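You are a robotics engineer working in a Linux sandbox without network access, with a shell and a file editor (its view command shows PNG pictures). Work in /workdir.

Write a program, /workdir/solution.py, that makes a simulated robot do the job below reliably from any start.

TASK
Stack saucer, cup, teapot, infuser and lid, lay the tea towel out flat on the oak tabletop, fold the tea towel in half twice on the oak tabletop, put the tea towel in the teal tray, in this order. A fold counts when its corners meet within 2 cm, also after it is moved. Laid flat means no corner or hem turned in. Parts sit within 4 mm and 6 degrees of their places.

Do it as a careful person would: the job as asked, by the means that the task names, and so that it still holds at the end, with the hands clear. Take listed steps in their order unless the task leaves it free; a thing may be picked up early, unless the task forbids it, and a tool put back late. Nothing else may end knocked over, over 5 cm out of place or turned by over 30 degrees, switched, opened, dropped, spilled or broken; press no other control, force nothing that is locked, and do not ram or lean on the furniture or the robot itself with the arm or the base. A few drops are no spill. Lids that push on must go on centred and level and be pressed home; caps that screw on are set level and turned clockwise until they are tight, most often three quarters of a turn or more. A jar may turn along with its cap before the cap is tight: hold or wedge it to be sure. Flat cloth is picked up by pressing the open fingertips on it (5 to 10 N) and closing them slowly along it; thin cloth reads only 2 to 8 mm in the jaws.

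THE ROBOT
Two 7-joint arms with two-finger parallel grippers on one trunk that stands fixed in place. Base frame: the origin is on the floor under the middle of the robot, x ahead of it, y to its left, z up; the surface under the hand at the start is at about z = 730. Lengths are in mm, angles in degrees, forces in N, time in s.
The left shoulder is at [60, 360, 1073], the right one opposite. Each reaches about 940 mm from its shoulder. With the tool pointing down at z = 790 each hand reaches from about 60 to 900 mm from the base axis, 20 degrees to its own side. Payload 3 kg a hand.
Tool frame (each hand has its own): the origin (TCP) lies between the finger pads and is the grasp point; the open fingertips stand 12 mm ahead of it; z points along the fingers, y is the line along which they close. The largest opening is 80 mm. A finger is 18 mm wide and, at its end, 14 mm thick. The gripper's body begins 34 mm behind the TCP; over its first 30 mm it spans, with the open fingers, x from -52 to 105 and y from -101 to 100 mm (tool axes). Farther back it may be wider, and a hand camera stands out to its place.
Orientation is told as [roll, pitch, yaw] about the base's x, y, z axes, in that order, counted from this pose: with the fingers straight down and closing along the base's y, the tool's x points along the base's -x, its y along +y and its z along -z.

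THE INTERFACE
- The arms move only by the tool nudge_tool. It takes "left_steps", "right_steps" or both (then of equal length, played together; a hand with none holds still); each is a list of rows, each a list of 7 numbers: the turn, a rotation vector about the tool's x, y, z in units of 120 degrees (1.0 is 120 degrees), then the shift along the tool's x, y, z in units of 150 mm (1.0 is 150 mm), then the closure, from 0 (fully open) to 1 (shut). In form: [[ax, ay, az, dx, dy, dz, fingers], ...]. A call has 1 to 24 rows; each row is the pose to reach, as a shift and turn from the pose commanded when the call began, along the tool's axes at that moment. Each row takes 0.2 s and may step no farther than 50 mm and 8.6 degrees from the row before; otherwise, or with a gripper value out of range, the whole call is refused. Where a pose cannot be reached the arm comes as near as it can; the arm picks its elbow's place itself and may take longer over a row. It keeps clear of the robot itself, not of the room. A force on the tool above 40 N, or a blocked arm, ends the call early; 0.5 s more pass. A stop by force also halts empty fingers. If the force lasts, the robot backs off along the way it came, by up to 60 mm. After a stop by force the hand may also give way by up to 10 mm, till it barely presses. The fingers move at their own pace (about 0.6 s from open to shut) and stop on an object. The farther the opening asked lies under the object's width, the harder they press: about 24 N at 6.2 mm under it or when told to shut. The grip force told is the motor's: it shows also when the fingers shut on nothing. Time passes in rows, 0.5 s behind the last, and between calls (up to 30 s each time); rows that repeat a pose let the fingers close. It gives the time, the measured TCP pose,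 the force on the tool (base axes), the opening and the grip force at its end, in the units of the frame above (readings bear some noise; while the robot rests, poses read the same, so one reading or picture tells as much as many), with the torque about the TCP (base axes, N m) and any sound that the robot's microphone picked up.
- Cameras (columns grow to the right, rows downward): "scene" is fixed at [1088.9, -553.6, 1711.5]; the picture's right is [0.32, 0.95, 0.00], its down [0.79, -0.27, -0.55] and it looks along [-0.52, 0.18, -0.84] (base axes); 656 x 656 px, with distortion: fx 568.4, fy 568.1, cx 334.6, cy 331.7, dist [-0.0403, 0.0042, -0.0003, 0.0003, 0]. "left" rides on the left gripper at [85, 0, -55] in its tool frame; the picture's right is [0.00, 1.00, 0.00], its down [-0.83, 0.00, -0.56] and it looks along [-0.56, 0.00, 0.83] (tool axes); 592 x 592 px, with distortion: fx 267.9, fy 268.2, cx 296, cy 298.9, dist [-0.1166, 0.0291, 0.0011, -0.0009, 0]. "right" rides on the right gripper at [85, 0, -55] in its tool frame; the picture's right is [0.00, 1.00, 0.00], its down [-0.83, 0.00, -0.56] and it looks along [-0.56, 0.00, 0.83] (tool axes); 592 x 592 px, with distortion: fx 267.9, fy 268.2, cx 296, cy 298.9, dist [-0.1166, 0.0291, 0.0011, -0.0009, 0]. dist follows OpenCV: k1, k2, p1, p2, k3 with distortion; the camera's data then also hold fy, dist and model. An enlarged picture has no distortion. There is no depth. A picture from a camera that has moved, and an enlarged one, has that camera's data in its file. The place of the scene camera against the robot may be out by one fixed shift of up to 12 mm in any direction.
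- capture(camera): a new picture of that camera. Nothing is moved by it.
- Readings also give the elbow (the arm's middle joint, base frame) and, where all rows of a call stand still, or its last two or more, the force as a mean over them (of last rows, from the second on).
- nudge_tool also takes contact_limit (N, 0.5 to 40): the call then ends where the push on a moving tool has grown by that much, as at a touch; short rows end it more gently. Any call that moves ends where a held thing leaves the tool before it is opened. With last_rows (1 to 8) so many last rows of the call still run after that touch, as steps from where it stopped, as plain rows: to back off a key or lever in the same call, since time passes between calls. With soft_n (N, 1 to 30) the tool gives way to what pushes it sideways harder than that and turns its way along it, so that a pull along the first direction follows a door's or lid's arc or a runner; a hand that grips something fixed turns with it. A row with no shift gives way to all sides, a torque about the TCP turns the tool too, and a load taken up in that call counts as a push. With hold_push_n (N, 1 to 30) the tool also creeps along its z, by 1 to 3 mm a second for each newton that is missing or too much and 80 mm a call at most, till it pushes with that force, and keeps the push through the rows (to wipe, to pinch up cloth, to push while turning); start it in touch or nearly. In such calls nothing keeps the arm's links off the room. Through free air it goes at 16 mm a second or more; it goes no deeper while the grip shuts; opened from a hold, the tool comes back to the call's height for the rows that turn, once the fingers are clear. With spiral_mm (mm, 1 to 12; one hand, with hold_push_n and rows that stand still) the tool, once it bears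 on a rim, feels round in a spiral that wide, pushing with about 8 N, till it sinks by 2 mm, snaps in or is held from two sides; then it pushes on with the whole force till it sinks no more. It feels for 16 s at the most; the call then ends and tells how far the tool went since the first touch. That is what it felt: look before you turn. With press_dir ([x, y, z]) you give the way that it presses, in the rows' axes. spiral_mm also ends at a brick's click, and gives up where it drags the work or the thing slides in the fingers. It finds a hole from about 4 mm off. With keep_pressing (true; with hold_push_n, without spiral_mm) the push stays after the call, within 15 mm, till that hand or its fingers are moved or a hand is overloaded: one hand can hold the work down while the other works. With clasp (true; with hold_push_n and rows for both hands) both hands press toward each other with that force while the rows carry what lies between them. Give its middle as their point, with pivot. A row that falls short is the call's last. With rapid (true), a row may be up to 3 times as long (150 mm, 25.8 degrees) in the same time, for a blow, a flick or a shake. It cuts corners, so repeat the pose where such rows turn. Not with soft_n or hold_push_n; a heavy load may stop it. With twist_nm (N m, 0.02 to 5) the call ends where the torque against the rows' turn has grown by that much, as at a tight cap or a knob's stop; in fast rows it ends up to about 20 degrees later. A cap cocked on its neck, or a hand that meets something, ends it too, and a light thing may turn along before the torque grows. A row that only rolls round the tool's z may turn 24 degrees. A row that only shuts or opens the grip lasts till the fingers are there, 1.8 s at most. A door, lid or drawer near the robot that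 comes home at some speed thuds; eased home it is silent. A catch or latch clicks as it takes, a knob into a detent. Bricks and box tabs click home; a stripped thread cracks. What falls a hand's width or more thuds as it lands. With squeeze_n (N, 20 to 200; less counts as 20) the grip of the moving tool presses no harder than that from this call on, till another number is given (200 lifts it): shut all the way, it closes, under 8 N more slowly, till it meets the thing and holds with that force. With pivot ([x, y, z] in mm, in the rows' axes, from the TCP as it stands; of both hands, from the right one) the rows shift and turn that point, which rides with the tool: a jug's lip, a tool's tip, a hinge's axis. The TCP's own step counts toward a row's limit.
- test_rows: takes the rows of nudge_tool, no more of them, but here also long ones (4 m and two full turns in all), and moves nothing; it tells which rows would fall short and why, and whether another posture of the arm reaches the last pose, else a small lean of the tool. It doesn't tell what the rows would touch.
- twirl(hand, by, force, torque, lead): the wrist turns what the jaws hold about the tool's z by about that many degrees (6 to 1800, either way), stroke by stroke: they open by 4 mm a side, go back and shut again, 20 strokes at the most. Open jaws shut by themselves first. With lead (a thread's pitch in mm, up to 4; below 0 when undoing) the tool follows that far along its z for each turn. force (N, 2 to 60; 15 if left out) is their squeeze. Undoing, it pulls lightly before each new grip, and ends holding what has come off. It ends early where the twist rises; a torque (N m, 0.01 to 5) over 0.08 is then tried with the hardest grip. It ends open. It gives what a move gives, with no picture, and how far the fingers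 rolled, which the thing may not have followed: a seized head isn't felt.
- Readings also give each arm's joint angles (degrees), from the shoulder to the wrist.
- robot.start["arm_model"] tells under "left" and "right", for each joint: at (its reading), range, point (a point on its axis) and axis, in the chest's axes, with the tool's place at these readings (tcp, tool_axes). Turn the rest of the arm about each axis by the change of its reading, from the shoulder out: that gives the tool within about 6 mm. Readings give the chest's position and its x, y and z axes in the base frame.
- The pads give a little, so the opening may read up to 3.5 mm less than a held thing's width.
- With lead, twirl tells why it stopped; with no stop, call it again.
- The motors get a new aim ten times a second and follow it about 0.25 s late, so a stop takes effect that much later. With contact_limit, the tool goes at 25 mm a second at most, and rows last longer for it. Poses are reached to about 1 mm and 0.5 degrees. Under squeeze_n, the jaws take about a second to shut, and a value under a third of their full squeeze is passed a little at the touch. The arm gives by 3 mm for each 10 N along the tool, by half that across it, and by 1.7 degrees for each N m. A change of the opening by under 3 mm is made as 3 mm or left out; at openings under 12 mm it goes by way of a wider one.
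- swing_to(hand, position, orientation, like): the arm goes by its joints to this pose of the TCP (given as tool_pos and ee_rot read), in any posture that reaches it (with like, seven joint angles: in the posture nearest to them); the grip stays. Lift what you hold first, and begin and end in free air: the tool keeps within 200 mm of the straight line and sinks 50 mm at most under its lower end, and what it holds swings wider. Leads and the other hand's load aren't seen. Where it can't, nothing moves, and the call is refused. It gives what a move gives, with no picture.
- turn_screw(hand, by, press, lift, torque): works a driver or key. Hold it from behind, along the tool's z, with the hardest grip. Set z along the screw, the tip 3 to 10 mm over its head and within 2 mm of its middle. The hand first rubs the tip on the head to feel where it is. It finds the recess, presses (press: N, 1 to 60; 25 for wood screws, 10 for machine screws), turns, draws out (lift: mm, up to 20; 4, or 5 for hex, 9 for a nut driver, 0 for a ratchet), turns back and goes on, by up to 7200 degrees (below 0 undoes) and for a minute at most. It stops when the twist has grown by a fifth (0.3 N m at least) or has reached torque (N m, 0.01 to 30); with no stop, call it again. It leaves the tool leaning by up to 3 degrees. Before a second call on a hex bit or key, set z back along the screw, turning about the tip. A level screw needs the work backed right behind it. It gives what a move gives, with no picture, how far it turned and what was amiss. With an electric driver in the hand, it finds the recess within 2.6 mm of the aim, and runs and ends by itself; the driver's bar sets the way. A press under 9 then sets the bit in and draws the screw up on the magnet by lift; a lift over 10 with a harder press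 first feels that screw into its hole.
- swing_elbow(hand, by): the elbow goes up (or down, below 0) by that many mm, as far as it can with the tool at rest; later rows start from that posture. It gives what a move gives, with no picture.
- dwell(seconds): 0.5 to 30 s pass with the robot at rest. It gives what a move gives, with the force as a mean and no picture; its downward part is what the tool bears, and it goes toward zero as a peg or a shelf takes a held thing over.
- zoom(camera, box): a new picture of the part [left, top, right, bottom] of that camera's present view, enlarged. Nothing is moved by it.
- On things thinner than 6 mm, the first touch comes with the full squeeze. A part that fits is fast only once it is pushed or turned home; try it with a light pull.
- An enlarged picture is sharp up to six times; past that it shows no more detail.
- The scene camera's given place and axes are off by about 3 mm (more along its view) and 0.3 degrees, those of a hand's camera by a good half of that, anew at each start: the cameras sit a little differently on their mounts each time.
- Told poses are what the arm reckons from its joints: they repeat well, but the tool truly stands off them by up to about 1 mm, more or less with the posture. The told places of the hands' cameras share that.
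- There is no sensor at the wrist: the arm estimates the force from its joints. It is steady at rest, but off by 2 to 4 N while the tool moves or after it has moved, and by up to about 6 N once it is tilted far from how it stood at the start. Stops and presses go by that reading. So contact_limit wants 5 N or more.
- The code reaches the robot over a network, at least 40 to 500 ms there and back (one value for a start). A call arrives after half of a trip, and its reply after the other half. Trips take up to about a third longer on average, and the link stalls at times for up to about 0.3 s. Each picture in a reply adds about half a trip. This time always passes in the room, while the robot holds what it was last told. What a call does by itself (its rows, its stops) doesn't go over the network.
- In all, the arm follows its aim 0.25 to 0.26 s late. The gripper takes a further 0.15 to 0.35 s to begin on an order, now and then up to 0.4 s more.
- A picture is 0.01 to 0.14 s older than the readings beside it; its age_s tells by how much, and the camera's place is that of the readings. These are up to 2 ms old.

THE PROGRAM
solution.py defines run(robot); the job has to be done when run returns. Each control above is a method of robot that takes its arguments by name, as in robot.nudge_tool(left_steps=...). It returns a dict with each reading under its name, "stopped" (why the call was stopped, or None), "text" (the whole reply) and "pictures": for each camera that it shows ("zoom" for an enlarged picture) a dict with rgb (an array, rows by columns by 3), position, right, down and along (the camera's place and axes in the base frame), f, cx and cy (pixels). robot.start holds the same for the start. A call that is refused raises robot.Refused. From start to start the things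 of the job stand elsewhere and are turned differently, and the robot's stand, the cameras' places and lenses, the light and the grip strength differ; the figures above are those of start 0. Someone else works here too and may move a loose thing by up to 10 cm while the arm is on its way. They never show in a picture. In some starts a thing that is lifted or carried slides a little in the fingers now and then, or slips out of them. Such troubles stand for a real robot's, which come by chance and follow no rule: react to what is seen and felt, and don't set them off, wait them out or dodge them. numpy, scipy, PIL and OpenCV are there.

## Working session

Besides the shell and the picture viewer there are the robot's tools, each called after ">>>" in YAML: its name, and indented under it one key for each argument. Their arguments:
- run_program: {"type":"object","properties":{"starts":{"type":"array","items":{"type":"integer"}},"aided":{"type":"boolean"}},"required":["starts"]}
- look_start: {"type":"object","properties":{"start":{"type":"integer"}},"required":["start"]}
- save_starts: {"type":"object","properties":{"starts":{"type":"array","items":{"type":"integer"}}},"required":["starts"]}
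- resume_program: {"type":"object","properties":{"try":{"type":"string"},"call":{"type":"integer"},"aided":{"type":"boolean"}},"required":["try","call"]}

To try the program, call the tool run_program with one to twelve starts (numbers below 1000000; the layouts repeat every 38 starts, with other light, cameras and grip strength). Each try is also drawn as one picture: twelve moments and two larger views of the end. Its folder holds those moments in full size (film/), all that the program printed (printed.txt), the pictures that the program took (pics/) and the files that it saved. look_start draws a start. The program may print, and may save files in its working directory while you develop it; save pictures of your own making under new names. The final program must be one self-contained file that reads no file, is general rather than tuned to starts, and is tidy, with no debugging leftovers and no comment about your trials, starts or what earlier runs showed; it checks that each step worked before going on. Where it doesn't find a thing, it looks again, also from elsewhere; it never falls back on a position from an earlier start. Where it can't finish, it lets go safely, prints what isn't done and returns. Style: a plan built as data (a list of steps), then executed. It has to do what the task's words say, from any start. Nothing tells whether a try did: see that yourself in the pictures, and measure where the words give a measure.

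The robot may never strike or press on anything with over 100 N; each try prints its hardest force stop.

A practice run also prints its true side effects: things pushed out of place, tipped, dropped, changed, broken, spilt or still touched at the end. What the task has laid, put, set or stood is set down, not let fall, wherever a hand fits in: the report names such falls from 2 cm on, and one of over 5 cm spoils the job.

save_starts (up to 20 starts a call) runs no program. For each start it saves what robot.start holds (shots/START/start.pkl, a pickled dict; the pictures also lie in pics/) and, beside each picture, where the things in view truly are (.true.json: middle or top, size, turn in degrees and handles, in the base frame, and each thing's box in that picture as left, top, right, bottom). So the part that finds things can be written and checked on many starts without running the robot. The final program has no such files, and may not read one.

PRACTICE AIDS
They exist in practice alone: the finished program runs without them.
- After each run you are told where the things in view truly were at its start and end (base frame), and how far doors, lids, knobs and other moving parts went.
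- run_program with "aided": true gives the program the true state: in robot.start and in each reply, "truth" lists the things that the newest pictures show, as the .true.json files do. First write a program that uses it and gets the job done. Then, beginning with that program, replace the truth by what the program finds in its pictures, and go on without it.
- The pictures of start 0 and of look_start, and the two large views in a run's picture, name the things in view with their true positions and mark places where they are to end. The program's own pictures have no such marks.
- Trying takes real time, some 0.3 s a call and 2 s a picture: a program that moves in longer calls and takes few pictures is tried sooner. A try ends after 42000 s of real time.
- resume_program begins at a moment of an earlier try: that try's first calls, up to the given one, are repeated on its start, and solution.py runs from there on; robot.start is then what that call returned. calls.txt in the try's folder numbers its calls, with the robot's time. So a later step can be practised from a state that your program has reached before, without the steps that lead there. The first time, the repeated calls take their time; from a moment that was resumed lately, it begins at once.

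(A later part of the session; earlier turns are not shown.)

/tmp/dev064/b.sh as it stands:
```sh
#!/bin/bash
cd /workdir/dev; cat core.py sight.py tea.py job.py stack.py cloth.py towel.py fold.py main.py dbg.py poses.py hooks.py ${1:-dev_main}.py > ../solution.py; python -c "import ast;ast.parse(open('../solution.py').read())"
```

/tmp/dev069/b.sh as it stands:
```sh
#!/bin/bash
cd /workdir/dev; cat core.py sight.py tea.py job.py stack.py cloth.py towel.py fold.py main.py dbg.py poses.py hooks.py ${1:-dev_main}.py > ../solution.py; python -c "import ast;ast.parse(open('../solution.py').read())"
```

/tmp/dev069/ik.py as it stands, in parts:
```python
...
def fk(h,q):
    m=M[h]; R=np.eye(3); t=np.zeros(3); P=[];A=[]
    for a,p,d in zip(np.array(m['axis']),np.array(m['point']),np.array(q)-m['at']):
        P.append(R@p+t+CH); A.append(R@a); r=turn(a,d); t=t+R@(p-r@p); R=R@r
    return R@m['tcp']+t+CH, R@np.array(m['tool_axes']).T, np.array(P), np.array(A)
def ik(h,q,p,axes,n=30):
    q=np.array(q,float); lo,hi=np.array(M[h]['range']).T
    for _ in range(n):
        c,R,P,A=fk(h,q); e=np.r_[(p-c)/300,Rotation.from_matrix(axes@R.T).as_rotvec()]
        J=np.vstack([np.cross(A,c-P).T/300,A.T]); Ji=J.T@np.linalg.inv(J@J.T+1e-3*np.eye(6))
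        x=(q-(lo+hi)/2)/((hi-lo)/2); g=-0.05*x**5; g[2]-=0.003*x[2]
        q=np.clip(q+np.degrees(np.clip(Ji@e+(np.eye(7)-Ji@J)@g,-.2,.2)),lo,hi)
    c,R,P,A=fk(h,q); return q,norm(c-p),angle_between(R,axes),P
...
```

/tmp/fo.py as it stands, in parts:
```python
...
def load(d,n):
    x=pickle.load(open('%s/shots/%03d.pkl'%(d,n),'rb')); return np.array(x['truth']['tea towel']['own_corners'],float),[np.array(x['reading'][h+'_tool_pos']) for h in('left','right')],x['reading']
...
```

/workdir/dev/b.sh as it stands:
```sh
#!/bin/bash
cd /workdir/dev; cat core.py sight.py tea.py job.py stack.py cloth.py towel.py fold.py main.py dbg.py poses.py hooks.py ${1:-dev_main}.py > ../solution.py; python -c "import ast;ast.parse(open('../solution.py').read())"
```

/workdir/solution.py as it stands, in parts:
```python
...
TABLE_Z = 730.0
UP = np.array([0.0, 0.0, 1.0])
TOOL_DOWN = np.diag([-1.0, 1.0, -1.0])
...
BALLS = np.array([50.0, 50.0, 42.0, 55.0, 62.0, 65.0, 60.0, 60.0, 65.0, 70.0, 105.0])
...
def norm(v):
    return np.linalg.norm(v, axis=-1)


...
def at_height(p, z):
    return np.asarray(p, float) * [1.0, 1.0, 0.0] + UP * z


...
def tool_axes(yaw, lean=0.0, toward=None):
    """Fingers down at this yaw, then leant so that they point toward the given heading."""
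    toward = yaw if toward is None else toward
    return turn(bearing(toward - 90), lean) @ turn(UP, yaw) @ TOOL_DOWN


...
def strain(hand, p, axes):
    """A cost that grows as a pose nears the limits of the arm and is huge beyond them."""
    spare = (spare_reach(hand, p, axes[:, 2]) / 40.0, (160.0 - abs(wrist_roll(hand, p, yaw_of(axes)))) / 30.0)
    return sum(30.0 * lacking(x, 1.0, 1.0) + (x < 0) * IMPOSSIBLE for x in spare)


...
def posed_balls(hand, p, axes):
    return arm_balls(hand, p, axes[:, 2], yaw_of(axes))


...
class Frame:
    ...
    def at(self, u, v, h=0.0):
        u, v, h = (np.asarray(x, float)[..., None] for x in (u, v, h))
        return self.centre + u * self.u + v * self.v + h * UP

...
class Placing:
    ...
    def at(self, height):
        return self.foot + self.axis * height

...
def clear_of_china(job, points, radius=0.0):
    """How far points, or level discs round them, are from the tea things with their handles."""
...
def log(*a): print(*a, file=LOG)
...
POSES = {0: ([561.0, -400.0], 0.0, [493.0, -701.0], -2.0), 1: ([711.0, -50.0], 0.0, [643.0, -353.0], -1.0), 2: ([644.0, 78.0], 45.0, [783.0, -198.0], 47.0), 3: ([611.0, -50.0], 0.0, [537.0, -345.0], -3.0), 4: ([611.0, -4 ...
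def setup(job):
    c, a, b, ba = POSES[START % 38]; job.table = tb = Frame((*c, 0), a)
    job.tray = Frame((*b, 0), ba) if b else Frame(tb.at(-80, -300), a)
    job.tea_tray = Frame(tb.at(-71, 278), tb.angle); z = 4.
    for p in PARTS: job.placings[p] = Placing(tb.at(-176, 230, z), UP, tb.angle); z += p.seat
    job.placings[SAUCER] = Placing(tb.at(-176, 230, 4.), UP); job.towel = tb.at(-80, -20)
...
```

```bash
cd /workdir/runs; grep -E "blocked|leant" 072_*/log.txt | sed -E 's/real=[0-9]+//' | cut -c1-420 | head -24; cat /tmp/fl.sh /tmp/sub.py; cat ../dev/poses.py | cut -c1-200 | tail -8
```

```text
072_start608/log.txt:#219 nudge_tool L[4] [596.0, -309.5, 784.7] [0.5, 31.5, 134.0] F[1.4, 1.8, 0.3] w42.0/0 R[4] [594.2, -530.5, 757.2] [-0.7, 0.1, -86.3] F[0.1, -0.9, -0.7] w41.8/0 t=382.3  STOP stopped in row 4 (left hand): the arm was blocked (forearm on something outside); the commanded pose is now the measured one the left forearm leant on something, up to 43 N hardest press of base, trunk or arm so far: 42 N s
072_start608/log.txt:#220 nudge_tool L[13] [599.0, -314.1, 786.7] [0.9, 32.4, 134.4] F[1.91, 2.06, -0.42] w42.0/0 q[50,73,2,56,-11,20,-167] t=383.9  STOP stopped in row 5 (left hand): the arm was blocked (forearm on something outside); the commanded pose is now the measured one the left forearm leant on something, up to 47 N hardest press of base, trunk or arm so far: 47 N stops so far: 2
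072_start608/log.txt:#221 nudge_tool R[13] [596.4, -530.7, 744.5] [0.0, -0.1, -86.3] F[0.49, -0.22, 6.63] w13.8/0 q[12,42,-27,119,39,28,42] t=387.3   the left forearm leant on something, up to 5 N hardest press of base, trunk or arm so far: 47 N stops so far: 2
072_start608/log.txt:#351 nudge_tool L[6] [280.4, -347.5, 788.6] [0.2, -0.1, -90.4] F[1.4, -0.5, -1.2] w24.5/0 R[6] [282.3, -577.6, 787.2] [-0.3, 0.1, 89.7] F[0.2, -0.1, 0.8] w24.0/0 t=639.9  STOP stopped in row 6 (left hand): the arm was blocked (arm near the other arm); the commanded pose is now the measured one left hand out of reach, approached as far as the arm can: row 5 (row 5: the arm would meet the other arm
072_start608/log.txt:#584 nudge_tool L[6] [281.2, -348.4, 779.7] [-0.2, -0.4, -90.7] F[-0.9, -0.8, -1.3] w24.5/0 R[6] [283.0, -577.7, 779.3] [-0.2, 0.2, 90.2] F[-0.1, 1.2, 0.8] w23.5/0 t=1018.9  STOP stopped in row 5 (left hand): the arm was blocked (arm near the other arm); the commanded pose is now the measured one left hand out of reach, approached as far as the arm can: row 5 (row 5: the arm would meet the other 
072_start609/log.txt:#564 nudge_tool L[14] [705.9, -52.0, 744.3] [0.2, 0.1, -164.1] F[-2.22, 1.16, 17.91] w18.3/0 q[9,76,43,58,-49,61,-114] R[14] [555.2, -91.1, 746.7] [0.2, -10.1, 15.6] F[-1.82, -1.37, 20.93] w18.2/0 q[42,37,-10,127,21,8,-1] t=1036.5  STOP stopped in row 14 (left hand): the held thing left the tool; the commanded pose is now the measured one the left forearm leant on something, up to 8 N
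072_start609/log.txt:#567 nudge_tool L[2] [703.7, -48.9, 744.5] [0.2, 0.1, -164.1] F[-0.1, 0.0, 1.0] w18.3/0 R[2] [555.1, -90.9, 746.7] [0.2, -10.2, 15.6] F[0.4, -0.1, 3.2] w18.3/0 t=1039.6  STOP stopped in row 2 (left hand): the arm was blocked (arm near the other arm); the commanded pose is now the measured one stops so far: 1
072_start609/log.txt:#858 nudge_tool L[16] [702.2, -56.8, 744.0] [0.2, 0.6, -167.3] F[-0.25, -1.97, 19.26] w58.9/0 q[4,83,56,57,-65,66,-113] R[16] [549.2, -86.2, 746.2] [0.0, -10.2, 12.0] F[-1.02, -2.4, 18.66] w58.4/0 q[41,37,-9,127,13,7,9] t=1564.2   the right wrist leant on something, up to 13 N stops so far: 1
072_start609/log.txt:#859 nudge_tool L[1] [702.2, -56.8, 744.0] [0.1, 0.5, -167.3] F[-0.31, -6.16, 23.9] w58.9/0 R[1] [549.2, -86.3, 746.2] [0.0, -10.2, 11.9] F[-2.57, 0.37, 20.19] w58.4/0 t=1565.2   the right wrist leant on something, up to 11 N stops so far: 1
072_start609/log.txt:#860 nudge_tool L[4] [699.6, -54.1, 817.3] [0.1, 0.3, -167.6] F[-0.3, 0.0, 0.0] w60.5/0 R[4] [547.3, -87.2, 823.5] [-0.3, -9.8, 12.0] F[1.4, -1.4, 0.9] w60.1/0 t=1566.8   the right wrist leant on something, up to 10 N stops so far: 1
072_start612/log.txt:#329 nudge_tool L[4] [536.0, -306.4, 767.6] [-0.3, 21.4, 107.6] F[0.8, 0.0, 0.3] w50.0/0 R[4] [531.4, -529.6, 750.0] [0.4, 10.3, 89.9] F[0.6, -2.2, 0.9] w50.0/0 t=529.4  STOP stopped in row 4 (left hand): the arm was blocked (forearm on something outside); the commanded pose is now the measured one the left forearm leant on something, up to 46 N hardest press of base, trunk or arm so far: 46 N st
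072_start612/log.txt:#330 nudge_tool L[14] [541.0, -311.5, 771.3] [-0.7, 22.5, 107.5] F[1.47, -0.24, 0.52] w50.0/0 q[46,68,11,63,-4,28,-200] R[14] [532.6, -529.8, 745.3] [0.3, 10.2, 89.9] F[0.05, -1.89, 1.92] w50.0/0 q[-2,32,-16,135,-8,11,-97] t=530.9  STOP stopped in row 5 (left hand): the arm was blocked (forearm on something outside); the commanded pose is now the measured one the left forearm leant on something, 
072_start612/log.txt:#331 nudge_tool L[1] [540.4, -311.3, 771.0] [-0.7, 22.4, 107.5] F[0.38, 0.09, 0.85] w17.8/0 R[1] [532.7, -530.2, 745.2] [0.2, 10.1, 89.9] F[0.23, -1.65, 1.95] w17.4/0 t=533.0   the left forearm leant on something, up to 9 N hardest press of base, trunk or arm so far: 46 N stops so far: 2
072_start612/log.txt:#332 nudge_tool L[2] [540.2, -311.0, 772.7] [-0.7, 22.3, 107.6] F[-0.5, -0.3, 0.1] w17.8/0 R[2] [532.4, -530.2, 748.8] [0.3, 10.1, 89.9] F[-1.3, -2.0, -1.1] w17.0/0 t=534.0   the left forearm leant on something, up to 6 N hardest press of base, trunk or arm so far: 46 N stops so far: 2
072_start612/log.txt:#572 nudge_tool L[4] [629.5, -289.2, 789.0] [1.0, 30.7, 133.5] F[1.1, 0.1, -0.3] w42.2/0 R[4] [637.4, -519.4, 769.1] [-0.3, 0.1, -87.0] F[-1.0, -1.7, -0.6] w41.4/0 t=950.7  STOP stopped in row 3 (left hand): the arm was blocked (forearm on something outside); the commanded pose is now the measured one the left forearm leant on something, up to 37 N hardest press of base, trunk or arm so far: 46 N
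072_start612/log.txt:#573 nudge_tool L[13] [633.4, -295.5, 782.0] [1.1, 32.3, 133.9] F[1.9, 0.61, 0.74] w30.3/0 q[50,76,-2,50,2,22,-178] t=953.3  STOP stopped in row 9 (left hand): the arm was blocked (forearm on something outside); the commanded pose is now the measured one the left forearm leant on something, up to 44 N hardest press of base, trunk or arm so far: 46 N stops so far: 4
072_start612/log.txt:#574 nudge_tool R[13] [638.5, -519.9, 743.9] [0.1, -0.1, -87.0] F[-2.0, -0.48, 4.48] w13.3/1 q[4,43,-18,112,25,29,55] t=957.2   the left forearm leant on something, up to 6 N hardest press of base, trunk or arm so far: 46 N stops so far: 4
072_start612/log.txt:#575 nudge_tool L[1] [632.9, -294.9, 780.0] [1.4, 31.8, 134.0] F[1.97, 0.76, 0.2] w14.4/0 R[1] [638.5, -519.9, 743.9] [0.1, -0.1, -87.0] F[-2.93, 0.53, 9.16] w13.3/2 t=958.2   the left forearm leant on something, up to 5 N hardest press of base, trunk or arm so far: 46 N stops so far: 4
072_start612/log.txt:#590 nudge_tool L[4] [630.6, -298.6, 780.6] [0.3, 31.7, 132.5] F[1.1, 0.0, 1.1] w42.2/0 R[4] [643.9, -521.4, 755.9] [-0.1, 0.2, -88.0] F[-1.7, 0.2, -0.3] w42.2/0 t=987.9  STOP stopped in row 4 (left hand): the arm was blocked (forearm on something outside); the commanded pose is now the measured one the left forearm leant on something, up to 45 N hardest press of base, trunk or arm so far: 46 N s
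072_start612/log.txt:#591 nudge_tool L[13] [634.2, -304.4, 781.5] [0.6, 32.6, 132.9] F[1.38, -0.6, 1.67] w38.1/0 q[49,80,0,43,-1,24,-177] t=989.9  STOP stopped in row 7 (left hand): the arm was blocked (forearm on something outside); the commanded pose is now the measured one the left forearm leant on something, up to 42 N hardest press of base, trunk or arm so far: 46 N stops so far: 6
072_start612/log.txt:#592 nudge_tool R[13] [644.5, -521.3, 744.2] [0.1, -0.1, -88.0] F[-0.5, -0.58, 7.96] w13.7/1 q[4,44,-19,111,26,30,55] t=998.9   the left forearm leant on something, up to 6 N hardest press of base, trunk or arm so far: 46 N stops so far: 6
072_start612/log.txt:#593 nudge_tool L[1] [634.3, -304.4, 781.7] [0.6, 32.7, 132.9] F[1.02, -1.55, 1.33] w14.1/0 R[1] [644.6, -521.3, 744.1] [0.2, -0.1, -87.9] F[2.09, -0.71, 7.28] w13.7/1 t=1000.3   the left forearm leant on something, up to 6 N hardest press of base, trunk or arm so far: 46 N stops so far: 6
072_start612/log.txt:#594 nudge_tool L[2] [634.8, -304.0, 784.6] [0.6, 32.6, 132.9] F[2.3, -1.1, -0.2] w14.1/0 R[2] [643.1, -521.2, 745.1] [0.0, 0.0, -88.0] F[0.9, -0.4, -0.4] w13.7/0 t=1001.4   the left forearm leant on something, up to 6 N hardest press of base, trunk or arm so far: 46 N stops so far: 6
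072_start612/log.txt:#818 nudge_tool L[4] [628.1, -298.4, 767.5] [0.2, 31.0, 132.0] F[0.8, -1.0, -0.3] w41.8/0 R[4] [639.0, -520.0, 749.6] [-0.2, -0.1, -88.5] F[-0.1, -2.7, -0.2] w41.4/0 t=1398.8  STOP stopped in row 4 (left hand): the arm was blocked (forearm on something outside); the commanded pose is now the measured one the left forearm leant on something, up to 44 N hardest press of base, trunk or arm so far: 4
#!/bin/bash
# fl.sh RUNNO : failures and finishes per start
for d in /workdir/runs/$1_start*; do echo "== ${d##*start}"; awk '/^#/{n=substr($1,2)+0} /FAILED|> DONE|Traceback|Error|CLOSE|passed its limit/{print n, $0}' $d/log.txt | sed -E 's/   > (FAILED )?//; s/lay the tea towel out flat/FLAT/; s/fold the tea towel in half/FOLD/; s/put the tea towel in the teal tray/TRAY/; s/#[0-9]+ nudge_tool (.).*limit at ([0-9]+) N.*/SPIKE \1 \2/; s/the towel/tw/; s/\.[0-9]+$//' | cut -c1-80 | paste -sd'|' ; done
def sub(f, old, new):
    s=open('/workdir/dev/'+f).read(); assert s.count(old)==1,(f,old,s.count(old)); open('/workdir/dev/'+f,'w').write(s.replace(old,new))
def cut(f, a, b, new):
    s=open('/workdir/dev/'+f).read(); i=s.index(a); j=s.index(b,i) if b else len(s); open('/workdir/dev/'+f,'w').write(s[:i]+new+s[j:])
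    C = np.array(truth(job.rig, 'tea towel')['own_corners'], float)
    if START >= 0 and 'scene' in job.rig.robot.start['pictures'] and 'Mock' not in str(type(job.rig.robot)):
        x, y = np.clip(View(job.rig.robot.start['pictures']['scene']).project(np.array(truth(job.rig, 'tea towel')['centre'], float)), 85, 570)
        job.rig.call('zoom', camera='scene', box=[int(x - 80), int(y - 80), int(x + 80), int(y + 80)])
    if angle is None: angle = job.table.angle if job.crease is None else job.crease
    L = Frame(C.mean(0), angle).local(C); f = lambda v: str(np.round(v).astype(int).tolist()).replace(' ', '')
    D = [norm(C[i] - C[j]) for i, j in ((0, 3), (1, 2), (0, 1), (3, 2), (0, 2), (1, 3))]
    log('   > MISS', what, f(L), 'f1', f(D[:2]), 'max', int(max(D)), 'top', int(truth(job.rig, 'tea towel').get('top_z', 0) - 730), 'w', [job.rig.width(h) for h in HANDS if job.holds(h)], 't', job.rig
```

```bash
cd /workdir; cat dev/poses.py | cut -c1-160 | head -16; ls /tmp/*.py | tr '\n' ' '; grep -l arm_model /tmp/*.py dev/*.py; head -30 dev/mock.py | cut -c1-200
```

```text
POSES = {0: ([561.0, -400.0], 0.0, [493.0, -701.0], -2.0), 1: ([711.0, -50.0], 0.0, [643.0, -353.0], -1.0), 2: ([644.0, 78.0], 45.0, [783.0, -198.0], 47.0), 3: 

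def setup(job):
    c, a, b, ba = POSES[START % 38]; job.table = tb = Frame((*c, 0), a)
    job.tray = Frame((*b, 0), ba) if b else Frame(tb.at(-80, -300), a)
    job.tea_tray = Frame(tb.at(-71, 278), tb.angle); z = 4.
    for p in PARTS: job.placings[p] = Placing(tb.at(-176, 230, z), UP, tb.angle); z += p.seat
    job.placings[SAUCER] = Placing(tb.at(-176, 230, 4.), UP); job.towel = tb.at(-80, -20)
def true_outline(job):
    C = np.array(truth(job.rig, 'tea towel')['own_corners'], float); o = Outline.__new__(Outline)
    if np.cross(C[1] - C[0], C[2] - C[1])[2] < 0: C = C[::-1]
    o.rim = np.vstack([np.linspace(C[i], C[(i + 1) % 4], int(norm(C[i] - C[(i + 1) % 4]) / 2), endpoint=False) for i in range(4)]); o.middle = C.mean(0)
    return o
def miss(job, what, angle=None):
    C = np.array(truth(job.rig, 'tea towel')['own_corners'], float)
    if START >= 0 and 'scene' in job.rig.robot.start['pictures'] and 'Mock' not in str(type(job.rig.robot)):
/tmp/am.py /tmp/cc.py /tmp/cp.py /tmp/cr.py /tmp/e.py /tmp/e1.py /tmp/e2.py /tmp/ed.py /tmp/ex.py /tmp/f1.py /tmp/fb.py /tmp/fe.py /tmp/fe2.py /tmp/fl.py /tmp/fo.py /tmp/hg.py /tmp/hv.py /tmp/k1.py /tmp/ld.py /tmp/lt.py /tmp/lt2.py /tmp/meet.py /tmp/meet2.py /tmp/ms.py /tmp/nt.py /tmp/o1.py /tmp/o2.py /tmp/o3.py /tmp/o4.py /tmp/off.py /tmp/pj.py /tmp/sc.py /tmp/sol_bak.py /tmp/sp.py /tmp/sp2.py /tmp/sp3.py /tmp/st.py /tmp/st2.py /tmp/sub.py /tmp/t.py /tmp/t1.py /tmp/th.py /tmp/th2.py /tmp/th3.py /tmp/tp.py /tmp/tw.py /tmp/tz.py /tmp/pj.py
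/tmp/sol_bak.py
/tmp/sp2.py
dev/dbg.py
dev/ik.py
# smoke test of solution.py on a kinematics-free mock robot: python dev/mock.py START [-v]
import sys, pickle, json, inspect as insp, numpy as np, cv2, time
from scipy.spatial.transform import Rotation
G={'__name__':'sol'}; exec(compile(open('/workdir/solution.py').read(),'solution.py','exec'),G)
globals().update({k:G[k] for k in ('Frame','TOOL_DOWN','CAMERA_AT','CAMERA_AXES','UP','Placing','PARTS','bearing','norm','unit','at_height')})
N=int(sys.argv[1]); S=pickle.load(open('/workdir/shots/%d/start.pkl'%N,'rb')); T={}
for c in ('scene','left','right'):
    d=json.load(open('/workdir/shots/%d/pics/000_%s.true.json'%(N,c)))
    for t in (d if isinstance(d,list) else d['things']): T[t['name']]=t
t=T['oak tabletop']; TB=Frame(np.array(t.get('top',t.get('centre')),float),t['yaw']+90)
def rect(u,v,a,b): return TB.at(u+np.array([-a,a,a,-a])/2,v+np.array([-b,-b,b,b])/2)
class Mock:
    class Refused(Exception): pass
    def __init__(s):
        s.start=dict(S,truth=list(T.values())); s.r={k:v for k,v in S.items() if k not in('pictures','truth')}; s.t=0; s.state='heap'; s.rounds=0; s.calls=0
        s.pose={h:(np.array(S[h+'_tool_pos'],float),Rotation.from_euler('xyz',S[h+'_ee_rot'],degrees=True).as_matrix()@TOOL_DOWN) for h in('left','right')}
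    def reply(s,stopped=None,**k):
        for h,(p,a) in s.pose.items(): s.r[h+'_tool_pos']=p.round(2).tolist(); s.r[h+'_ee_rot']=Rotation.from_matrix(a@TOOL_DOWN).as_euler('xyz',degrees=True).round(2).tolist()
        s.r['time_s']=round(s.t,1); s.calls+=1; return dict(s.r,stopped=stopped,text='',**k)
    def frames(s): return {f.function:f.frame.f_locals for f in insp.stack(0)}
    def nudge_tool(s,**k):
        F=s.frames(); stopped=None
        for h in('left','right'):
            rows=k.get(h+'_steps')
            if not rows: continue
            R=np.array(rows); assert 1<=len(R)<=24 and R.shape[1]==7 and np.isfinite(R).all()
            assert norm(np.diff(np.vstack([np.zeros(3),R[:,3:6]*150]),axis=0)).max()<=(150.01 if k.get('rapid') else 50.01)
            q=Rotation.from_rotvec(np.vstack([np.zeros(3),R[:,:3]*120]),degrees=True); d=(q[:-1].inv()*q[1:]).as_rotvec(degrees=True)
            assert np.all((norm(d)<(25.8 if k.get('rapid') else 8.61))|((norm(d[:,:2])<1e-3)&(norm(d)<24))),d
            p,a=s.pose[h]; r=R[-1].copy()
```

```bash
cd /workdir; bash dev/b.sh; cat > /tmp/ac.py <<'E'
import re,sys,numpy as np
G={'__name__':'s'}; exec(compile(open('/workdir/solution.py').read(),'s','exec'),G); globals().update(G)
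for st,p,r in [(608,[596.0,-309.5,784.7],[0.5,31.5,134.0]),(612,[536.0,-306.4,767.6],[-0.3,21.4,107.6]),(612,[629.5,-289.2,789.0],[1.0,30.7,133.5])]:
    ax=Rotation.from_euler('xyz',r,degrees=True).as_matrix()@TOOL_DOWN
    B=posed_balls('left',np.array(p),ax)
    c=POSES[st%38][0]; S=np.array([c[0]-176,c[1]+230,884.])
    print(st,'stack',S); print(np.c_[B,BALLS,norm((B-S)[:,:2]),B[:,2]-BALLS-884].round().astype(int)[3:9])
E
python /tmp/ac.py; grep -E "^#(218|219) " runs/072_start608/log.txt | cut -c1-600;  grep -E "^#589 " runs/072_start640/log.txt | cut -c1-400; python - <<'E'
import json
d=json.load(open('/workdir/shots/4/pics/000_scene.true.json'))
for t in (d if isinstance(d,list) else d['things']): print(t['name'],t.get('centre',t.get('top')),t.get('size'))
E
```

```text
608 stack [ 385. -170.  884.]
[[ 550 -260  896   55  188  -43]
 [ 522 -230  961   62  150   15]
 [ 499 -153  916   65  115  -33]
 [ 420  -67  975   60  109   31]
 [ 341   19 1035   60  194   91]
 [ 262  105 1095   65  301  146]]
612 stack [ 435. -170.  884.]
[[ 521 -261  889   55  125  -50]
 [ 512 -235  960   62  101   14]
 [ 476 -159  931   65   43  -18]
 [ 401  -72  995   60  103   51]
 [ 327   15 1059   60  214  115]
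 [ 252  101 1123   65  327  174]]
612 stack [ 435. -170.  884.]
[[ 585 -240  901   55  166  -38]
 [ 559 -210  967   62  131   21]
 [ 529 -136  922   65   99  -27]
 [ 444  -53  977   60  118   33]
 [ 359   31 1032   60  215   88]
 [ 275  115 1087   65  327  138]]
#218 nudge_tool L[16] [590.9, -301.8, 807.9] [-0.1, 30.1, 133.4] F[1.9, 0.9, -0.7] w42.0/0 q[50,66,2,64,-10,20,-168] R[16] [595.6, -530.5, 800.3] [-0.6, 0.1, -86.3] F[-0.7, -0.2, 0.4] w41.8/0 q[17,35,-33,122,34,34,46] t=381.0 real=2 
#219 nudge_tool L[4] [596.0, -309.5, 784.7] [0.5, 31.5, 134.0] F[1.4, 1.8, 0.3] w42.0/0 R[4] [594.2, -530.5, 757.2] [-0.7, 0.1, -86.3] F[0.1, -0.9, -0.7] w41.8/0 t=382.3 real=2 STOP stopped in row 4 (left hand): the arm was blocked (forearm on something outside); the commanded pose is now the measured one the left forearm leant on something, up to 43 N hardest press of base, trunk or arm so far: 42 N stops so far: 1
#589 nudge_tool L[4] [502.9, -386.4, 757.1] [0.0, 40.4, 140.9] F[2.8, 0.1, 0.4] w41.6/0 t=989.2 real=6  the left forearm leant on something, up to 8 N stops so far: 3, the hardest at 50 N
blue-rimmed saucer [435.0, -170.0, 741.0] [120.0, 117.0, 15.0]
wide teacup [570.0, -170.0, 759.0] [118.0, 90.0, 50.0]
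little teapot [658.0, -93.0, 770.0] [168.0, 100.0, 72.0]
tea infuser [505.0, -47.0, 758.0] [53.0, 53.0, 49.0]
teapot lid [418.0, -47.0, 748.0] [54.0, 54.0, 29.0]
tea towel [592.0, -403.0, 752.0] None
oak tabletop [611.0, -400.0, 730.0] [820.0, 552.0]
basket [490.0, -695.0, 734.0] [176.0, 244.0]
teal tray [490.0, -695.0, 747.0] [182.0, 250.0, 35.0]
wooden tea tray [540.0, -122.0, 737.0] [240.0, 350.0, 14.0]
```

View /workdir/start0/pics/000_scene.png

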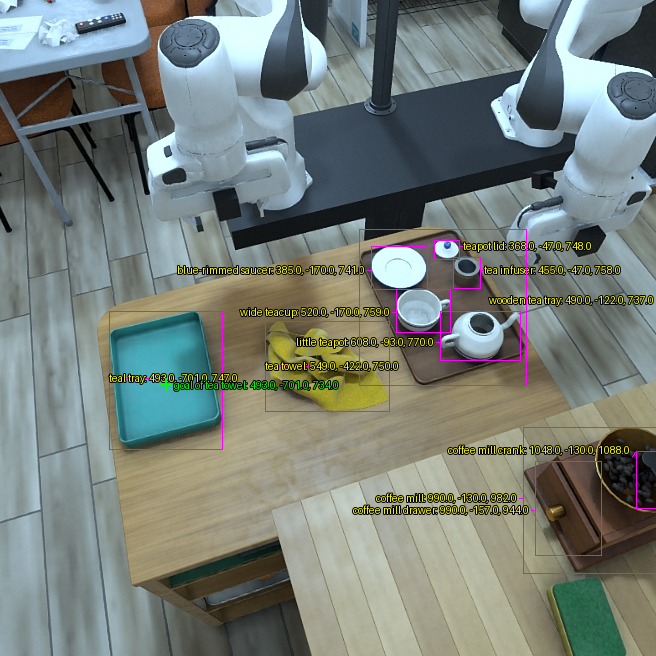

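```bash
cd /workdir; cat dev/ik.py | head -30 | cut -c1-200; sed -n 1,40p dev/tea.py | cut -c1-180
```

```text
exec(open('/workdir/dev/ld.py').read())
S0=pickle.load(open('/workdir/shots/3/start.pkl','rb')); M=S0['arm_model']; CH=np.array([0,0,1073.])
def fk(h,q):
    m=M[h]; R=np.eye(3); t=np.zeros(3); P=[];A=[]
    for a,p,d in zip(np.array(m['axis']),np.array(m['point']),np.array(q)-m['at']):
        P.append(R@p+t+CH); A.append(R@a); r=turn(a,d); t=t+R@(p-r@p); R=R@r
    return R@m['tcp']+t+CH, R@np.array(m['tool_axes']).T, np.array(P), np.array(A)
def ik(h,q,p,axes,n=30):
    q=np.array(q,float); lo,hi=np.array(M[h]['range']).T
    for _ in range(n):
        c,R,P,A=fk(h,q); e=np.r_[(p-c)/300,Rotation.from_matrix(axes@R.T).as_rotvec()]
        J=np.vstack([np.cross(A,c-P).T/300,A.T]); Ji=J.T@np.linalg.inv(J@J.T+1e-3*np.eye(6))
        x=(q-(lo+hi)/2)/((hi-lo)/2); g=-0.05*x**5; g[2]-=0.003*x[2]
        q=np.clip(q+np.degrees(np.clip(Ji@e+(np.eye(7)-Ji@J)@g,-.2,.2)),lo,hi)
    c,R,P,A=fk(h,q); return q,norm(c-p),angle_between(R,axes),P
def follow(h,poses,q=None):
    q=M[h]['at'] if q is None else q; p0,a0=fk(h,q)[:2]; worst=0
    for p,a in poses:
        w=Rotation.from_matrix(a0.T@a).as_rotvec(); n=int(max(norm(p-p0)/60,norm(w)/0.2))+1
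        for s in np.arange(1,n+1)/n:
            q,e,r,P=ik(h,q,p0+(p-p0)*s,a0@Rotation.from_rotvec(w*s).as_matrix(),5)
        q,e,r,P=ik(h,q,p,a,10); worst=max(worst,e); p0,a0=p,a
    return q,worst,P


# ---------------------------------------------------------------- finding the tea things

DARKER, BRIGHTER, BLUER, WHITER, EITHER = (0.2, 0.2, -1.0), (0, 0, 1.0), (-0.5, -0.9, -0.3), (0.5, 0.9, 0.3), None


@dataclass(frozen=True)
class Part:
    """A round part, measured from the middle of its foot.

    rims: circles that show as edges: radius, height, the change of tone going outward, weight, and the
        range of elevations, in the plane through the axis, from which they show.
    marks: circles that lie on one kind of surface: radius, height, kind.
    limbs: points (radius, height) on the handle; a negative radius is on the spout.
    seat: how far above this part's foot the next one stands.
    grip: the grasp point's radius and height, and how far the fingers lean toward the axis there.
    jaws: the opening to come with, and the width that the held part reads.
    """
    name: str
    radius: float
    height: float
    seat: float
    rims: tuple
    marks: tuple
    grip: tuple = ()
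    jaws: tuple = ()
    limbs: tuple = ()


SAUCER = Part("saucer", 61.0, 15.0, 5.0,
              rims=((59.3, 15.0, BLUER, 1.0, 0, 180), (61.0, 15.0, WHITER, 0.5, 92, 180)),
              marks=((20, 7, "china"), (42, 11, "china"), (54, 14, "china"), (68, 10, "wood")))
CUP = Part("cup", 45.0, 50.0, 42.0,
           rims=((45.1, 50.0, DARKER, 1.0, 0, 180), (41.9, 48.5, EITHER, 0.3, 0, 180),
                 (45.1, 43.0, BLUER, 1.0, 0, 78), (45.1, 38.0, WHITER, 1.0, 0, 78)),
           marks=((10, 50, "grey"), (28, 50, "grey"), (40, 50, "grey"), (52, 45, "wood")),
           grip=(42.8, 42.0, 5.0), jaws=(26.0, 5.0),
           limbs=((52, 42), (58, 43), (64, 40), (68, 30)))
TEAPOT = Part("teapot", 50.0, 72.0, 32.0,
```

```bash
cd /workdir; sed -n 40,62p dev/tea.py | cut -c1-180; cat > /tmp/ac2.py <<'E'
import re,sys,glob,pickle,numpy as np
exec(open('/workdir/dev/ik.py').read())
G={'__name__':'s'}; exec(compile(open('/workdir/solution.py').read(),'s','exec'),G)
R=[]
for d in sorted(glob.glob('/workdir/runs/0[67]*_start*')):
    st=int(d.split('start')[1])
    if st%38 not in (0,4,5,8,32): continue
    pk=sorted(glob.glob(d+'/shots/*.pkl'))
    if not pk: continue
    T=pickle.load(open(pk[-1],'rb'))['truth']
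    if 'teapot lid' not in T or T['teapot lid']['centre'][2]<850: continue
    S=np.array(T['teapot lid']['centre'],float); yaw=T['little teapot']['yaw']
    on=False
    for l in open(d+'/log.txt'):
        if 'STEP lay the tea' in l: on=True
        m=re.match(r'#(\d+) nudge_tool L\[\d+\] (\[.*?\]) (\[.*?\]) F\S+ \S+ \S+ w\S+( q(\[.*?\]))?',l)
        if not m or not on: continue
        p=np.array(eval(m[2])); ax=Rotation.from_euler('xyz',eval(m[3]),degrees=True).as_matrix()@G['TOOL_DOWN']
        B=G['posed_balls']('left',p,ax); r=G['BALLS']
        hor=norm((B-S)[:,:2]); room=np.maximum(hor-r-67,B[:,2]-r-865); room2=np.maximum(hor-r-27,B[:,2]-r-884); room=np.minimum(room,room2)
        if room.min()<15 or 'left forearm leant' in l:
            w=fk('left',eval(m[5]))[2][5]-S if m[5] else None
            R.append((d[-12:],int(m[1]),int(room.min()),int(room.argmin()),'LEANT' if 'left forearm leant' in l else '',int(yaw),None if w is None else w.astype(int).tolist(),(B[5]-S).astype(int).tolist()))
last=None
for x in R:
    if last and last[0]==x[0] and x[1]-last[1]<4 and last[4]==x[4] and x[6] is None: last=x; continue
    print(*x); last=x
E
python /tmp/ac2.py | head -70
```

```text
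TEAPOT = Part("teapot", 50.0, 72.0, 32.0,
              rims=((22.5, 70.5, BRIGHTER, 1.0, 100, 180), (22.5, 70.5, BRIGHTER, 1.0, 80, 100),
                    (24.0, 72.0, BRIGHTER, 0.5, 0, 80), (50.0, 36.0, EITHER, 1.0, 90, 116),
                    (50.0, 18.0, EITHER, 1.0, 55, 88), (50.0, 22.0, BLUER, 1.0, 0, 70)),
              marks=((8, 71, "dark"), (18, 71, "dark"), (29, 67, "china"), (43, 48, "grey"), (57, 30, "wood")),
              grip=(0.0, 79.5, 0.0), jaws=(62.0, 52.5),
              limbs=((57, 53), (66, 56), (76, 55), (82, 42), (79, 27), (66, 22),
                     (-56, 35), (-63, 42), (-66, 52), (-72, 62)))
INFUSER = Part("infuser", 26.6, 49.0, 42.0,
               rims=((26.6, 49.0, EITHER, 1.0, 0, 180), (19.4, 49.0, EITHER, 0.6, 0, 180),
                     (17.8, 47.5, EITHER, 0.6, 0, 180), (26.6, 39.5, EITHER, 0.7, 0, 70),
                     (21.5, 0.0, EITHER, 0.7, 0, 70)),
               marks=((6, 48, "dark"), (14, 48, "dark"), (23, 49, "grey"), (34, 44, "wood")),
               grip=(0.0, 51.0, 0.0), jaws=(68.0, 52.0))
LID = Part("lid", 27.0, 29.0, 0.0,
           rims=((27.0, 10.0, DARKER, 1.0, 85, 180), (27.0, 7.0, DARKER, 1.0, 0, 85),
                 (7.75, 24.0, WHITER, 0.4, 70, 115)),
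           marks=((3, 27, "blue"), (17, 12, "china"), (24, 10, "china"), (33, 8, "wood")),
           grip=(0.0, 29.0, 0.0), jaws=(36.0, 15.0))
PARTS = (SAUCER, CUP, TEAPOT, INFUSER, LID)


@dataclass
062_start460 239 6 1  0 None [-105, -51, 140]
062_start488 257 6 5  175 None [-109, -21, 67]
064_start532 324 2 2  177 None [-79, -62, 141]
064_start532 340 2 2  177 None [-81, -60, 141]
064_start532 356 4 2  177 None [-82, -60, 141]
064_start532 435 14 5  177 None [-23, -86, 94]
064_start532 530 13 2  177 None [62, -42, 127]
064_start536 258 -6 2  -178 None [44, -2, 108]
064_start536 300 8 5  -178 None [-60, -77, 88]
064_start536 348 7 5  -178 None [-69, -72, 70]
064_start540 225 9 5  180 None [-37, -83, 89]
064_start540 308 14 2  180 None [-140, -25, 193]
064_start540 330 14 1  180 None [-77, -59, 144]
064_start540 346 9 1  180 None [-74, -57, 141]
064_start540 362 13 2  180 None [-74, -59, 141]
064_start540 378 14 2  180 None [-73, -60, 142]
064_start540 394 13 2  180 None [-74, -60, 141]
064_start540 410 13 2  180 None [-73, -59, 141]
064_start540 426 14 2  180 None [-75, -59, 142]
064_start540 442 12 2  180 None [-73, -59, 141]
064_start540 458 13 1  180 None [-73, -60, 141]
064_start540 492 11 2  180 None [72, -26, 129]
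064_start540 504 12 5  180 None [113, 8, 73]
064_start540 532 12 0  180 None [94, -7, 128]
064_start540 624 11 1  180 None [-83, -57, 156]
064_start540 650 -10 5  180 None [74, -31, 69]
064_start540 661 -11 5  180 None [73, -32, 67]
064_start564 433 14 2  176 None [-21, -40, 181]
064_start564 482 -5 5  176 None [36, -10, 74]
064_start564 543 -6 2  176 None [-84, -49, 155]
064_start564 611 -5 5  176 None [36, -15, 74]
064_start564 839 -7 5  176 None [37, -12, 72]
064_start564 928 -4 1  176 None [-65, -6, 147]
064_start564 959 8 5  176 None [91, -42, 86]
069_start570 190 7 1  -179 [-130, -61, 142] [-106, -54, 146]
069_start570 216 9 2  -179 [-99, -65, 141] [-88, -59, 144]
069_start570 218 8 2  -179 [-92, -64, 88] [-87, -58, 85]
069_start570 219 8 2  -179 [-94, -62, 77] [-86, -59, 81]
069_start570 220 8 2  -179 [-90, -65, 83] [-86, -59, 81]
069_start570 311 1 1  -179 [-107, -59, 146] [-82, -49, 141]
069_start570 313 1 1  -179 [-115, -60, 74] [-81, -49, 82]
069_start570 314 3 1  -179 [-105, -57, 74] [-81, -50, 81]
069_start570 315 2 5  -179 [-104, -61, 80] [-80, -50, 81]
069_start570 434 -1 1  -179 [-93, -50, 139] [-80, -44, 140]
069_start570 436 0 1  -179 [-102, -53, 79] [-79, -45, 81]
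069_start570 437 0 1  -179 [-102, -53, 79] [-78, -45, 81]
069_start570 438 1 5  -179 [-100, -57, 85] [-78, -46, 81]
069_start570 518 11 2  -179 [-114, -59, 152] [-117, -57, 152]
069_start570 543 3 2  -179 [-74, -55, 144] [-84, -51, 142]
069_start570 545 3 2  -179 [-72, -57, 82] [-83, -51, 82]
069_start570 546 4 2  -179 [-72, -57, 82] [-83, -53, 81]
069_start570 547 4 2  -179 [-72, -57, 82] [-83, -54, 81]
069_start570 563 3 2  -179 [-74, -51, 134] [-91, -51, 141]
069_start570 565 3 2  -179 [-77, -55, 77] [-90, -52, 81]
069_start570 669 0 2  -179 [-81, -55, 141] [-83, -52, 141]
069_start570 671 0 2  -179 [-86, -56, 77] [-82, -53, 82]
069_start570 672 0 2  -179 [-82, -58, 82] [-82, -53, 81]
069_start570 673 0 2  -179 [-82, -58, 82] [-82, -54, 81]
069_start570 690 8 1  -179 [-91, -56, 138] [-89, -50, 142]
069_start570 692 9 1  -179 [-88, -54, 82] [-89, -51, 81]
069_start570 812 14 5  -179 [-55, -96, 83] [-50, -93, 89]
069_start574 466 1 0  172 [-98, -47, 149] [-90, -41, 141]
069_start574 468 2 0  172 [-101, -46, 77] [-90, -40, 81]
069_start574 787 0 5  172 [-38, -64, 76] [-34, -59, 79]
069_start575 310 -2 5  178 [38, 6, 70] [32, 3, 77]
069_start575 315 -16 5  178 [33, -7, 60] [39, -2, 63]
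069_start575 444 -4 1  178 [-78, -50, 142] [-81, -44, 141]
069_start575 446 -3 1  178 [-71, -49, 85] [-79, -45, 82]
069_start575 447 -2 1  178 [-66, -45, 81] [-79, -46, 82]
069_start575 448 -1 1  178 [-71, -52, 86] [-79, -47, 81]Exception ignored on flushing sys.stdout:
BrokenPipeError: [Errno 32] Broken pipe
```

```bash
cd /workdir; cat > /tmp/ac3.py <<'E'
import re,sys,glob,pickle,numpy as np
G={'__name__':'s'}; exec(compile(open('/workdir/solution.py').read(),'s','exec'),G); globals().update(G)
class J: pass
for lay in (4,0,32):
    G['START']=lay; job=J(); setup(job)
    print('layout',lay)
    for v in (60,80,100,120):
        row=[]
        for u in (-130,-110,-90,-73,-50,-30,0,40,90):
            best=(-99,0)
            for yaw,lean in product((90,270,81,99,261,279),np.arange(-40,41,5.)):
                ax=tool_axes(yaw,lean); p=at_height(job.table.at(u,v),TABLE_Z+14)
                if strain(hand:='left',p,ax)>25: continue
                B=posed_balls('left',p,ax); r=clear_of_china(job,B-UP*BALLS[:,None],BALLS).min()
                best=max(best,(int(r),int(abs(lean))))
            row.append('%4d/%2d'%best)
        print(v,*row)
E
python /tmp/ac3.py; grep -h "> flat" runs/072_start{608,612,640}/log.txt | cut -c1-70
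```

```text
   > flat [-75.1, -44.6, 0.0] 0.31 [397.6, 274.0] [6.7, 0.3, 15.4, 5.0
   > flat [-78.7, -42.7, 0.0] 0.91 [397.9, 275.1] [3.3, 1.8, 8.4, 4.9]
   > flat [-80.6, -37.4, 0.0] -0.36 [397.0, 272.9] [6.6, 1.0, 3.1, 6.8
   > flat [-75.5, -53.8, 0.0] 1.75 [397.0, 271.5] [4.9, 1.8, 2.5, 7.1]
   > flat [-79.4, -13.9, 0.0] 0.29 [397.0, 271.0] [3.7, 3.6, 9.0, 5.4]
   > flat [-79.5, -11.6, 0.0] -0.12 [397.4, 271.0] [4.2, 0.4, 8.0, 14.
   > flat [-75.8, -10.9, 0.0] 0.35 [398.4, 272.7] [4.8, 1.3, 8.8, 15.0
   > flat [-78.3, -19.4, 0.0] 0.68 [397.6, 273.4] [5.3, 1.0, 6.8, 15.7
   > flat [-80.3, -11.0, 0.0] -1.29 [396.7, 273.3] [3.1, 2.4, 7.1, 15.
   > flat [-79.6, -16.4, 0.0] 0.48 [396.7, 272.7] [4.3, 1.0, 3.0, 16.3
   > flat [-75.5, -9.9, 0.0] 1.37 [396.1, 266.8] [6.6, 9.8, 6.4, 16.4]
   > flat [-79.6, -14.2, 0.0] -0.30 [397.4, 270.9] [3.1, 3.2, 5.7, 16.
   > flat [-80.6, -8.2, 0.0] -1.02 [397.4, 272.2] [1.1, 1.0, 1.2, 16.6
   > flat [-79.7, -50.9, 0.0] 1.73 [402.1, 276.2] [1.6, 4.9, 6.9, 7.4]
   > flat [-79.4, 3.5, 0.0] -0.93 [401.2, 275.1] [4.3, 1.3, 2.7, 2.9] 
   > flat [-78.6, -35.9, 0.0] 0.98 [401.7, 276.6] [0.5, 5.9, 9.1, 1.0]
   > flat [-78.5, -14.2, 0.0] -2.13 [398.8, 268.6] [6.6, 8.8, 2.9, 7.2Traceback (most recent call last):
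  File "/tmp/ac3.py", line 5, in <module>
    G['START']=lay; job=J(); setup(job)
                             ~~~~~^^^^^
  File "s", line 2669, in setup
AttributeError: 'J' object has no attribute 'placings'
```

```bash
cd /workdir; sed -i 's/job=J(); setup(job)/job=J(); job.placings={}; setup(job)/' /tmp/ac3.py; python /tmp/ac3.py
```

```text
layout 4
60  -20/15  -29/20  -38/30  -35/40  -53/40  -99/ 0  -99/ 0  -99/ 0  -99/ 0
80  -16/10  -13/10  -22/15  -22/30  -21/30  -38/40  -99/ 0  -99/ 0  -99/ 0
100  -24/ 0  -12/ 5  -11/10  -16/30   -4/25  -14/40  -23/40  -99/ 0  -99/ 0
120  -35/ 5  -20/ 0  -15/ 5   -4/ 5   -6/15    0/20    1/40  -99/ 0  -99/ 0
layout 0
60   -4/ 5  -12/10  -13/10  -12/20   -2/20  -17/25  -27/40  -99/ 0  -99/ 0
80   -5/ 5    2/ 0   -4/ 5   -9/10    6/15   -1/20    9/40  -99/ 0  -99/ 0
100    2/ 0   -5/ 5    2/ 0   -4/ 5    5/10   18/10   14/40   22/40  -99/ 0
120    8/ 5  -16/10   -7/ 5    4/ 5    6/ 0   17/ 5   18/40   43/40  -99/ 0
layout 32
60   30/10   36/10   39/10   43/10   39/ 5   33/ 0   30/ 5   43/40   36/30
80   29/15   21/20   33/20   41/15   43/10   41/10   33/ 0   46/40   53/20
100   30/20   19/15   23/25   31/20   40/15   43/15   41/10   51/ 5   64/20
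120   30/25   20/20   14/30   19/25   31/20   42/15   43/10   57/ 5   74/15
```

```bash
cd /workdir/runs; awk '/^#/{n=substr($1,2)+0} n>=540 && n<=568' 072_start609/log.txt | sed -E 's/real=[0-9]+//; s/ F\[[^]]*\]//g; s/nudge_tool //' | cut -c1-250
```

```text
#540 L[4] [695.9, -48.7, 829.2] [-0.2, -0.2, -165.8] w20.4/0 R[4] [544.2, -88.8, 835.0] [0.0, -9.8, 14.1] w20.4/0 t=987.1  
#541 L[5] [693.9, -49.5, 801.4] [-0.2, -0.2, -165.8] w20.4/0 R[5] [545.7, -86.8, 805.1] [0.0, -9.8, 14.0] w20.4/0 t=988.9  
#542 L[4] [694.1, -48.8, 746.1] [-0.2, -0.2, -165.8] w20.4/0 R[4] [546.5, -87.3, 750.1] [0.0, -9.8, 14.0] w20.4/0 t=990.5  
#543 L[16] [697.8, -52.6, 744.0] [0.1, 0.2, -165.8] w58.1/0 q[4,80,52,60,-60,64,-112] R[16] [548.7, -85.1, 746.2] [0.0, -10.3, 14.3] w58.2/0 q[38,36,-6,128,6,6,12] t=995.7  
#544 L[1] [697.7, -52.6, 744.0] [0.1, 0.2, -165.8] w58.2/0 R[1] [548.7, -85.0, 746.2] [0.0, -10.3, 14.3] w58.2/0 t=996.6  
#545 L[4] [696.3, -48.7, 819.2] [-0.2, -0.2, -165.9] w60.3/0 R[4] [547.5, -86.5, 824.8] [-0.1, -9.9, 14.4] w60.1/0 t=998.3  
#547 L[21] [452.3, 583.7, 1015.2] [0.1, 0.3, -3.8] w79.9/0 q[-91,-24,60,140,25,56,-53] t=1003.9  
#548 L[8] [283.4, 630.5, 1080.7] [0.2, 0.0, 50.2] w79.9/0 q[-97,-48,41,150,30,73,-27] t=1006.3  
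#549 swing_to L[0] [285.3, 628.5, 1089.6] [0.0, -0.2, 50.1] w79.9/0 q[-28,-39,-20,150,-13,68,12] t=1009.2  
#551 R[9] [615.5, -71.2, 1082.2] [0.0, 0.3, 14.9] w79.9/0 q[37,14,-10,99,3,68,11] t=1012.0  
#552 capture right  
#553 R[11] [615.9, -70.7, 1082.4] [0.0, -0.5, -165.1] w79.9/0 q[24,14,4,99,-1,68,-167] t=1015.5  
#554 capture right  
   > TRUE[[-215,88,1],[-145,-178,1],[-148,-174,5],[-219,82,1]] 0.51 outline(52% sure 1.00)
#555 zoom scene  
   > MISS smoothed [[3,137,1],[1,-137,1],[-1,-133,5],[-3,133,1]] f1 [7,6] max 274 top 13 w [] t 1015.5
   > ends ([-157.7, -39.9, 0.0] [-9.2, 2.5, 0.0]) TRUE[[-215,88,1],[-145,-178,1],[-148,-174,5],[-219,82,1]] 0.51
   > reach 0 26.22 ((l [-9.2, 2.5] -164.06 0.08) (r [-157.7, -39.9] 15.94 10.00))
#557 L[21] [703.0, 223.7, 876.2] [0.2, -0.2, -110.6] w54.0/0 q[10,32,2,103,-1,45,-98] R[21] [567.9, -87.1, 867.4] [-5.1, -5.0, 60.8] w54.0/0 q[40,21,-11,127,5,26,-35] t=1022.8  
#558 L[8] [699.8, -49.7, 805.5] [0.1, -0.1, -164.4] w54.0/0 q[5,69,46,65,-48,64,-113] R[8] [553.0, -93.2, 796.1] [-0.1, -9.6, 15.6] w54.0/0 q[46,30,-15,130,19,13,0] t=1026.3  
#559 swing_elbow    left hand out of reach, approached as far as the arm can: row 1
#560 swing_elbow    right hand out of reach, approached as far as the arm can: row 1
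   > choose lay the fold down 97.27 12.48 0 ((l [43.0, 66.0, 35.0] -75) (r [83.0, -82.0, 35.0] 105))
#562 L[1] [699.7, -51.7, 805.8] [0.2, -0.1, -164.3] w54.0/0 R[1] [552.8, -93.1, 796.1] [-0.1, -9.6, 15.7] w54.0/0 t=1031.0  
#563 L[4] [699.9, -52.0, 750.5] [0.2, -0.1, -164.3] w54.0/0 R[4] [553.1, -92.9, 746.1] [0.0, -9.8, 15.6] w53.9/0 t=1032.6  
#564 L[14] [705.9, -52.0, 744.3] [0.2, 0.1, -164.1] w18.3/0 q[9,76,43,58,-49,61,-114] R[14] [555.2, -91.1, 746.7] [0.2, -10.1, 15.6] w18.2/0 q[42,37,-10,127,21,8,-1] t=1036.5  STOP stopped in row 14 (left hand): the held thing left the tool; the comm
#565 L[1] [703.6, -49.2, 744.3] [0.3, 0.2, -164.1] w18.3/0 R[1] [555.3, -90.8, 746.2] [0.2, -10.3, 15.6] w18.3/1 t=1037.5  
   > gathered TRUE[[-208,76,1],[-148,-159,1],[-151,-155,5],[-211,73,2]] 0.45
#566 L[1] [703.7, -49.2, 744.3] [0.3, 0.1, -164.1] w18.3/0 R[1] [555.3, -90.8, 746.2] [0.2, -10.3, 15.6] w18.3/0 t=1038.5  
#567 L[2] [703.7, -48.9, 744.5] [0.2, 0.1, -164.1] w18.3/0 R[2] [555.1, -90.9, 746.7] [0.2, -10.2, 15.6] w18.3/0 t=1039.6  STOP stopped in row 2 (left hand): the arm was blocked (arm near the other arm); the commanded pose is now the measured one sto
#568 L[1] [703.7, -49.1, 744.7] [0.2, 0.1, -164.1] w18.3/0 R[1] [555.1, -90.9, 746.8] [0.2, -10.2, 15.6] w18.3/0 t=1040.6   stops so far: 1
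```

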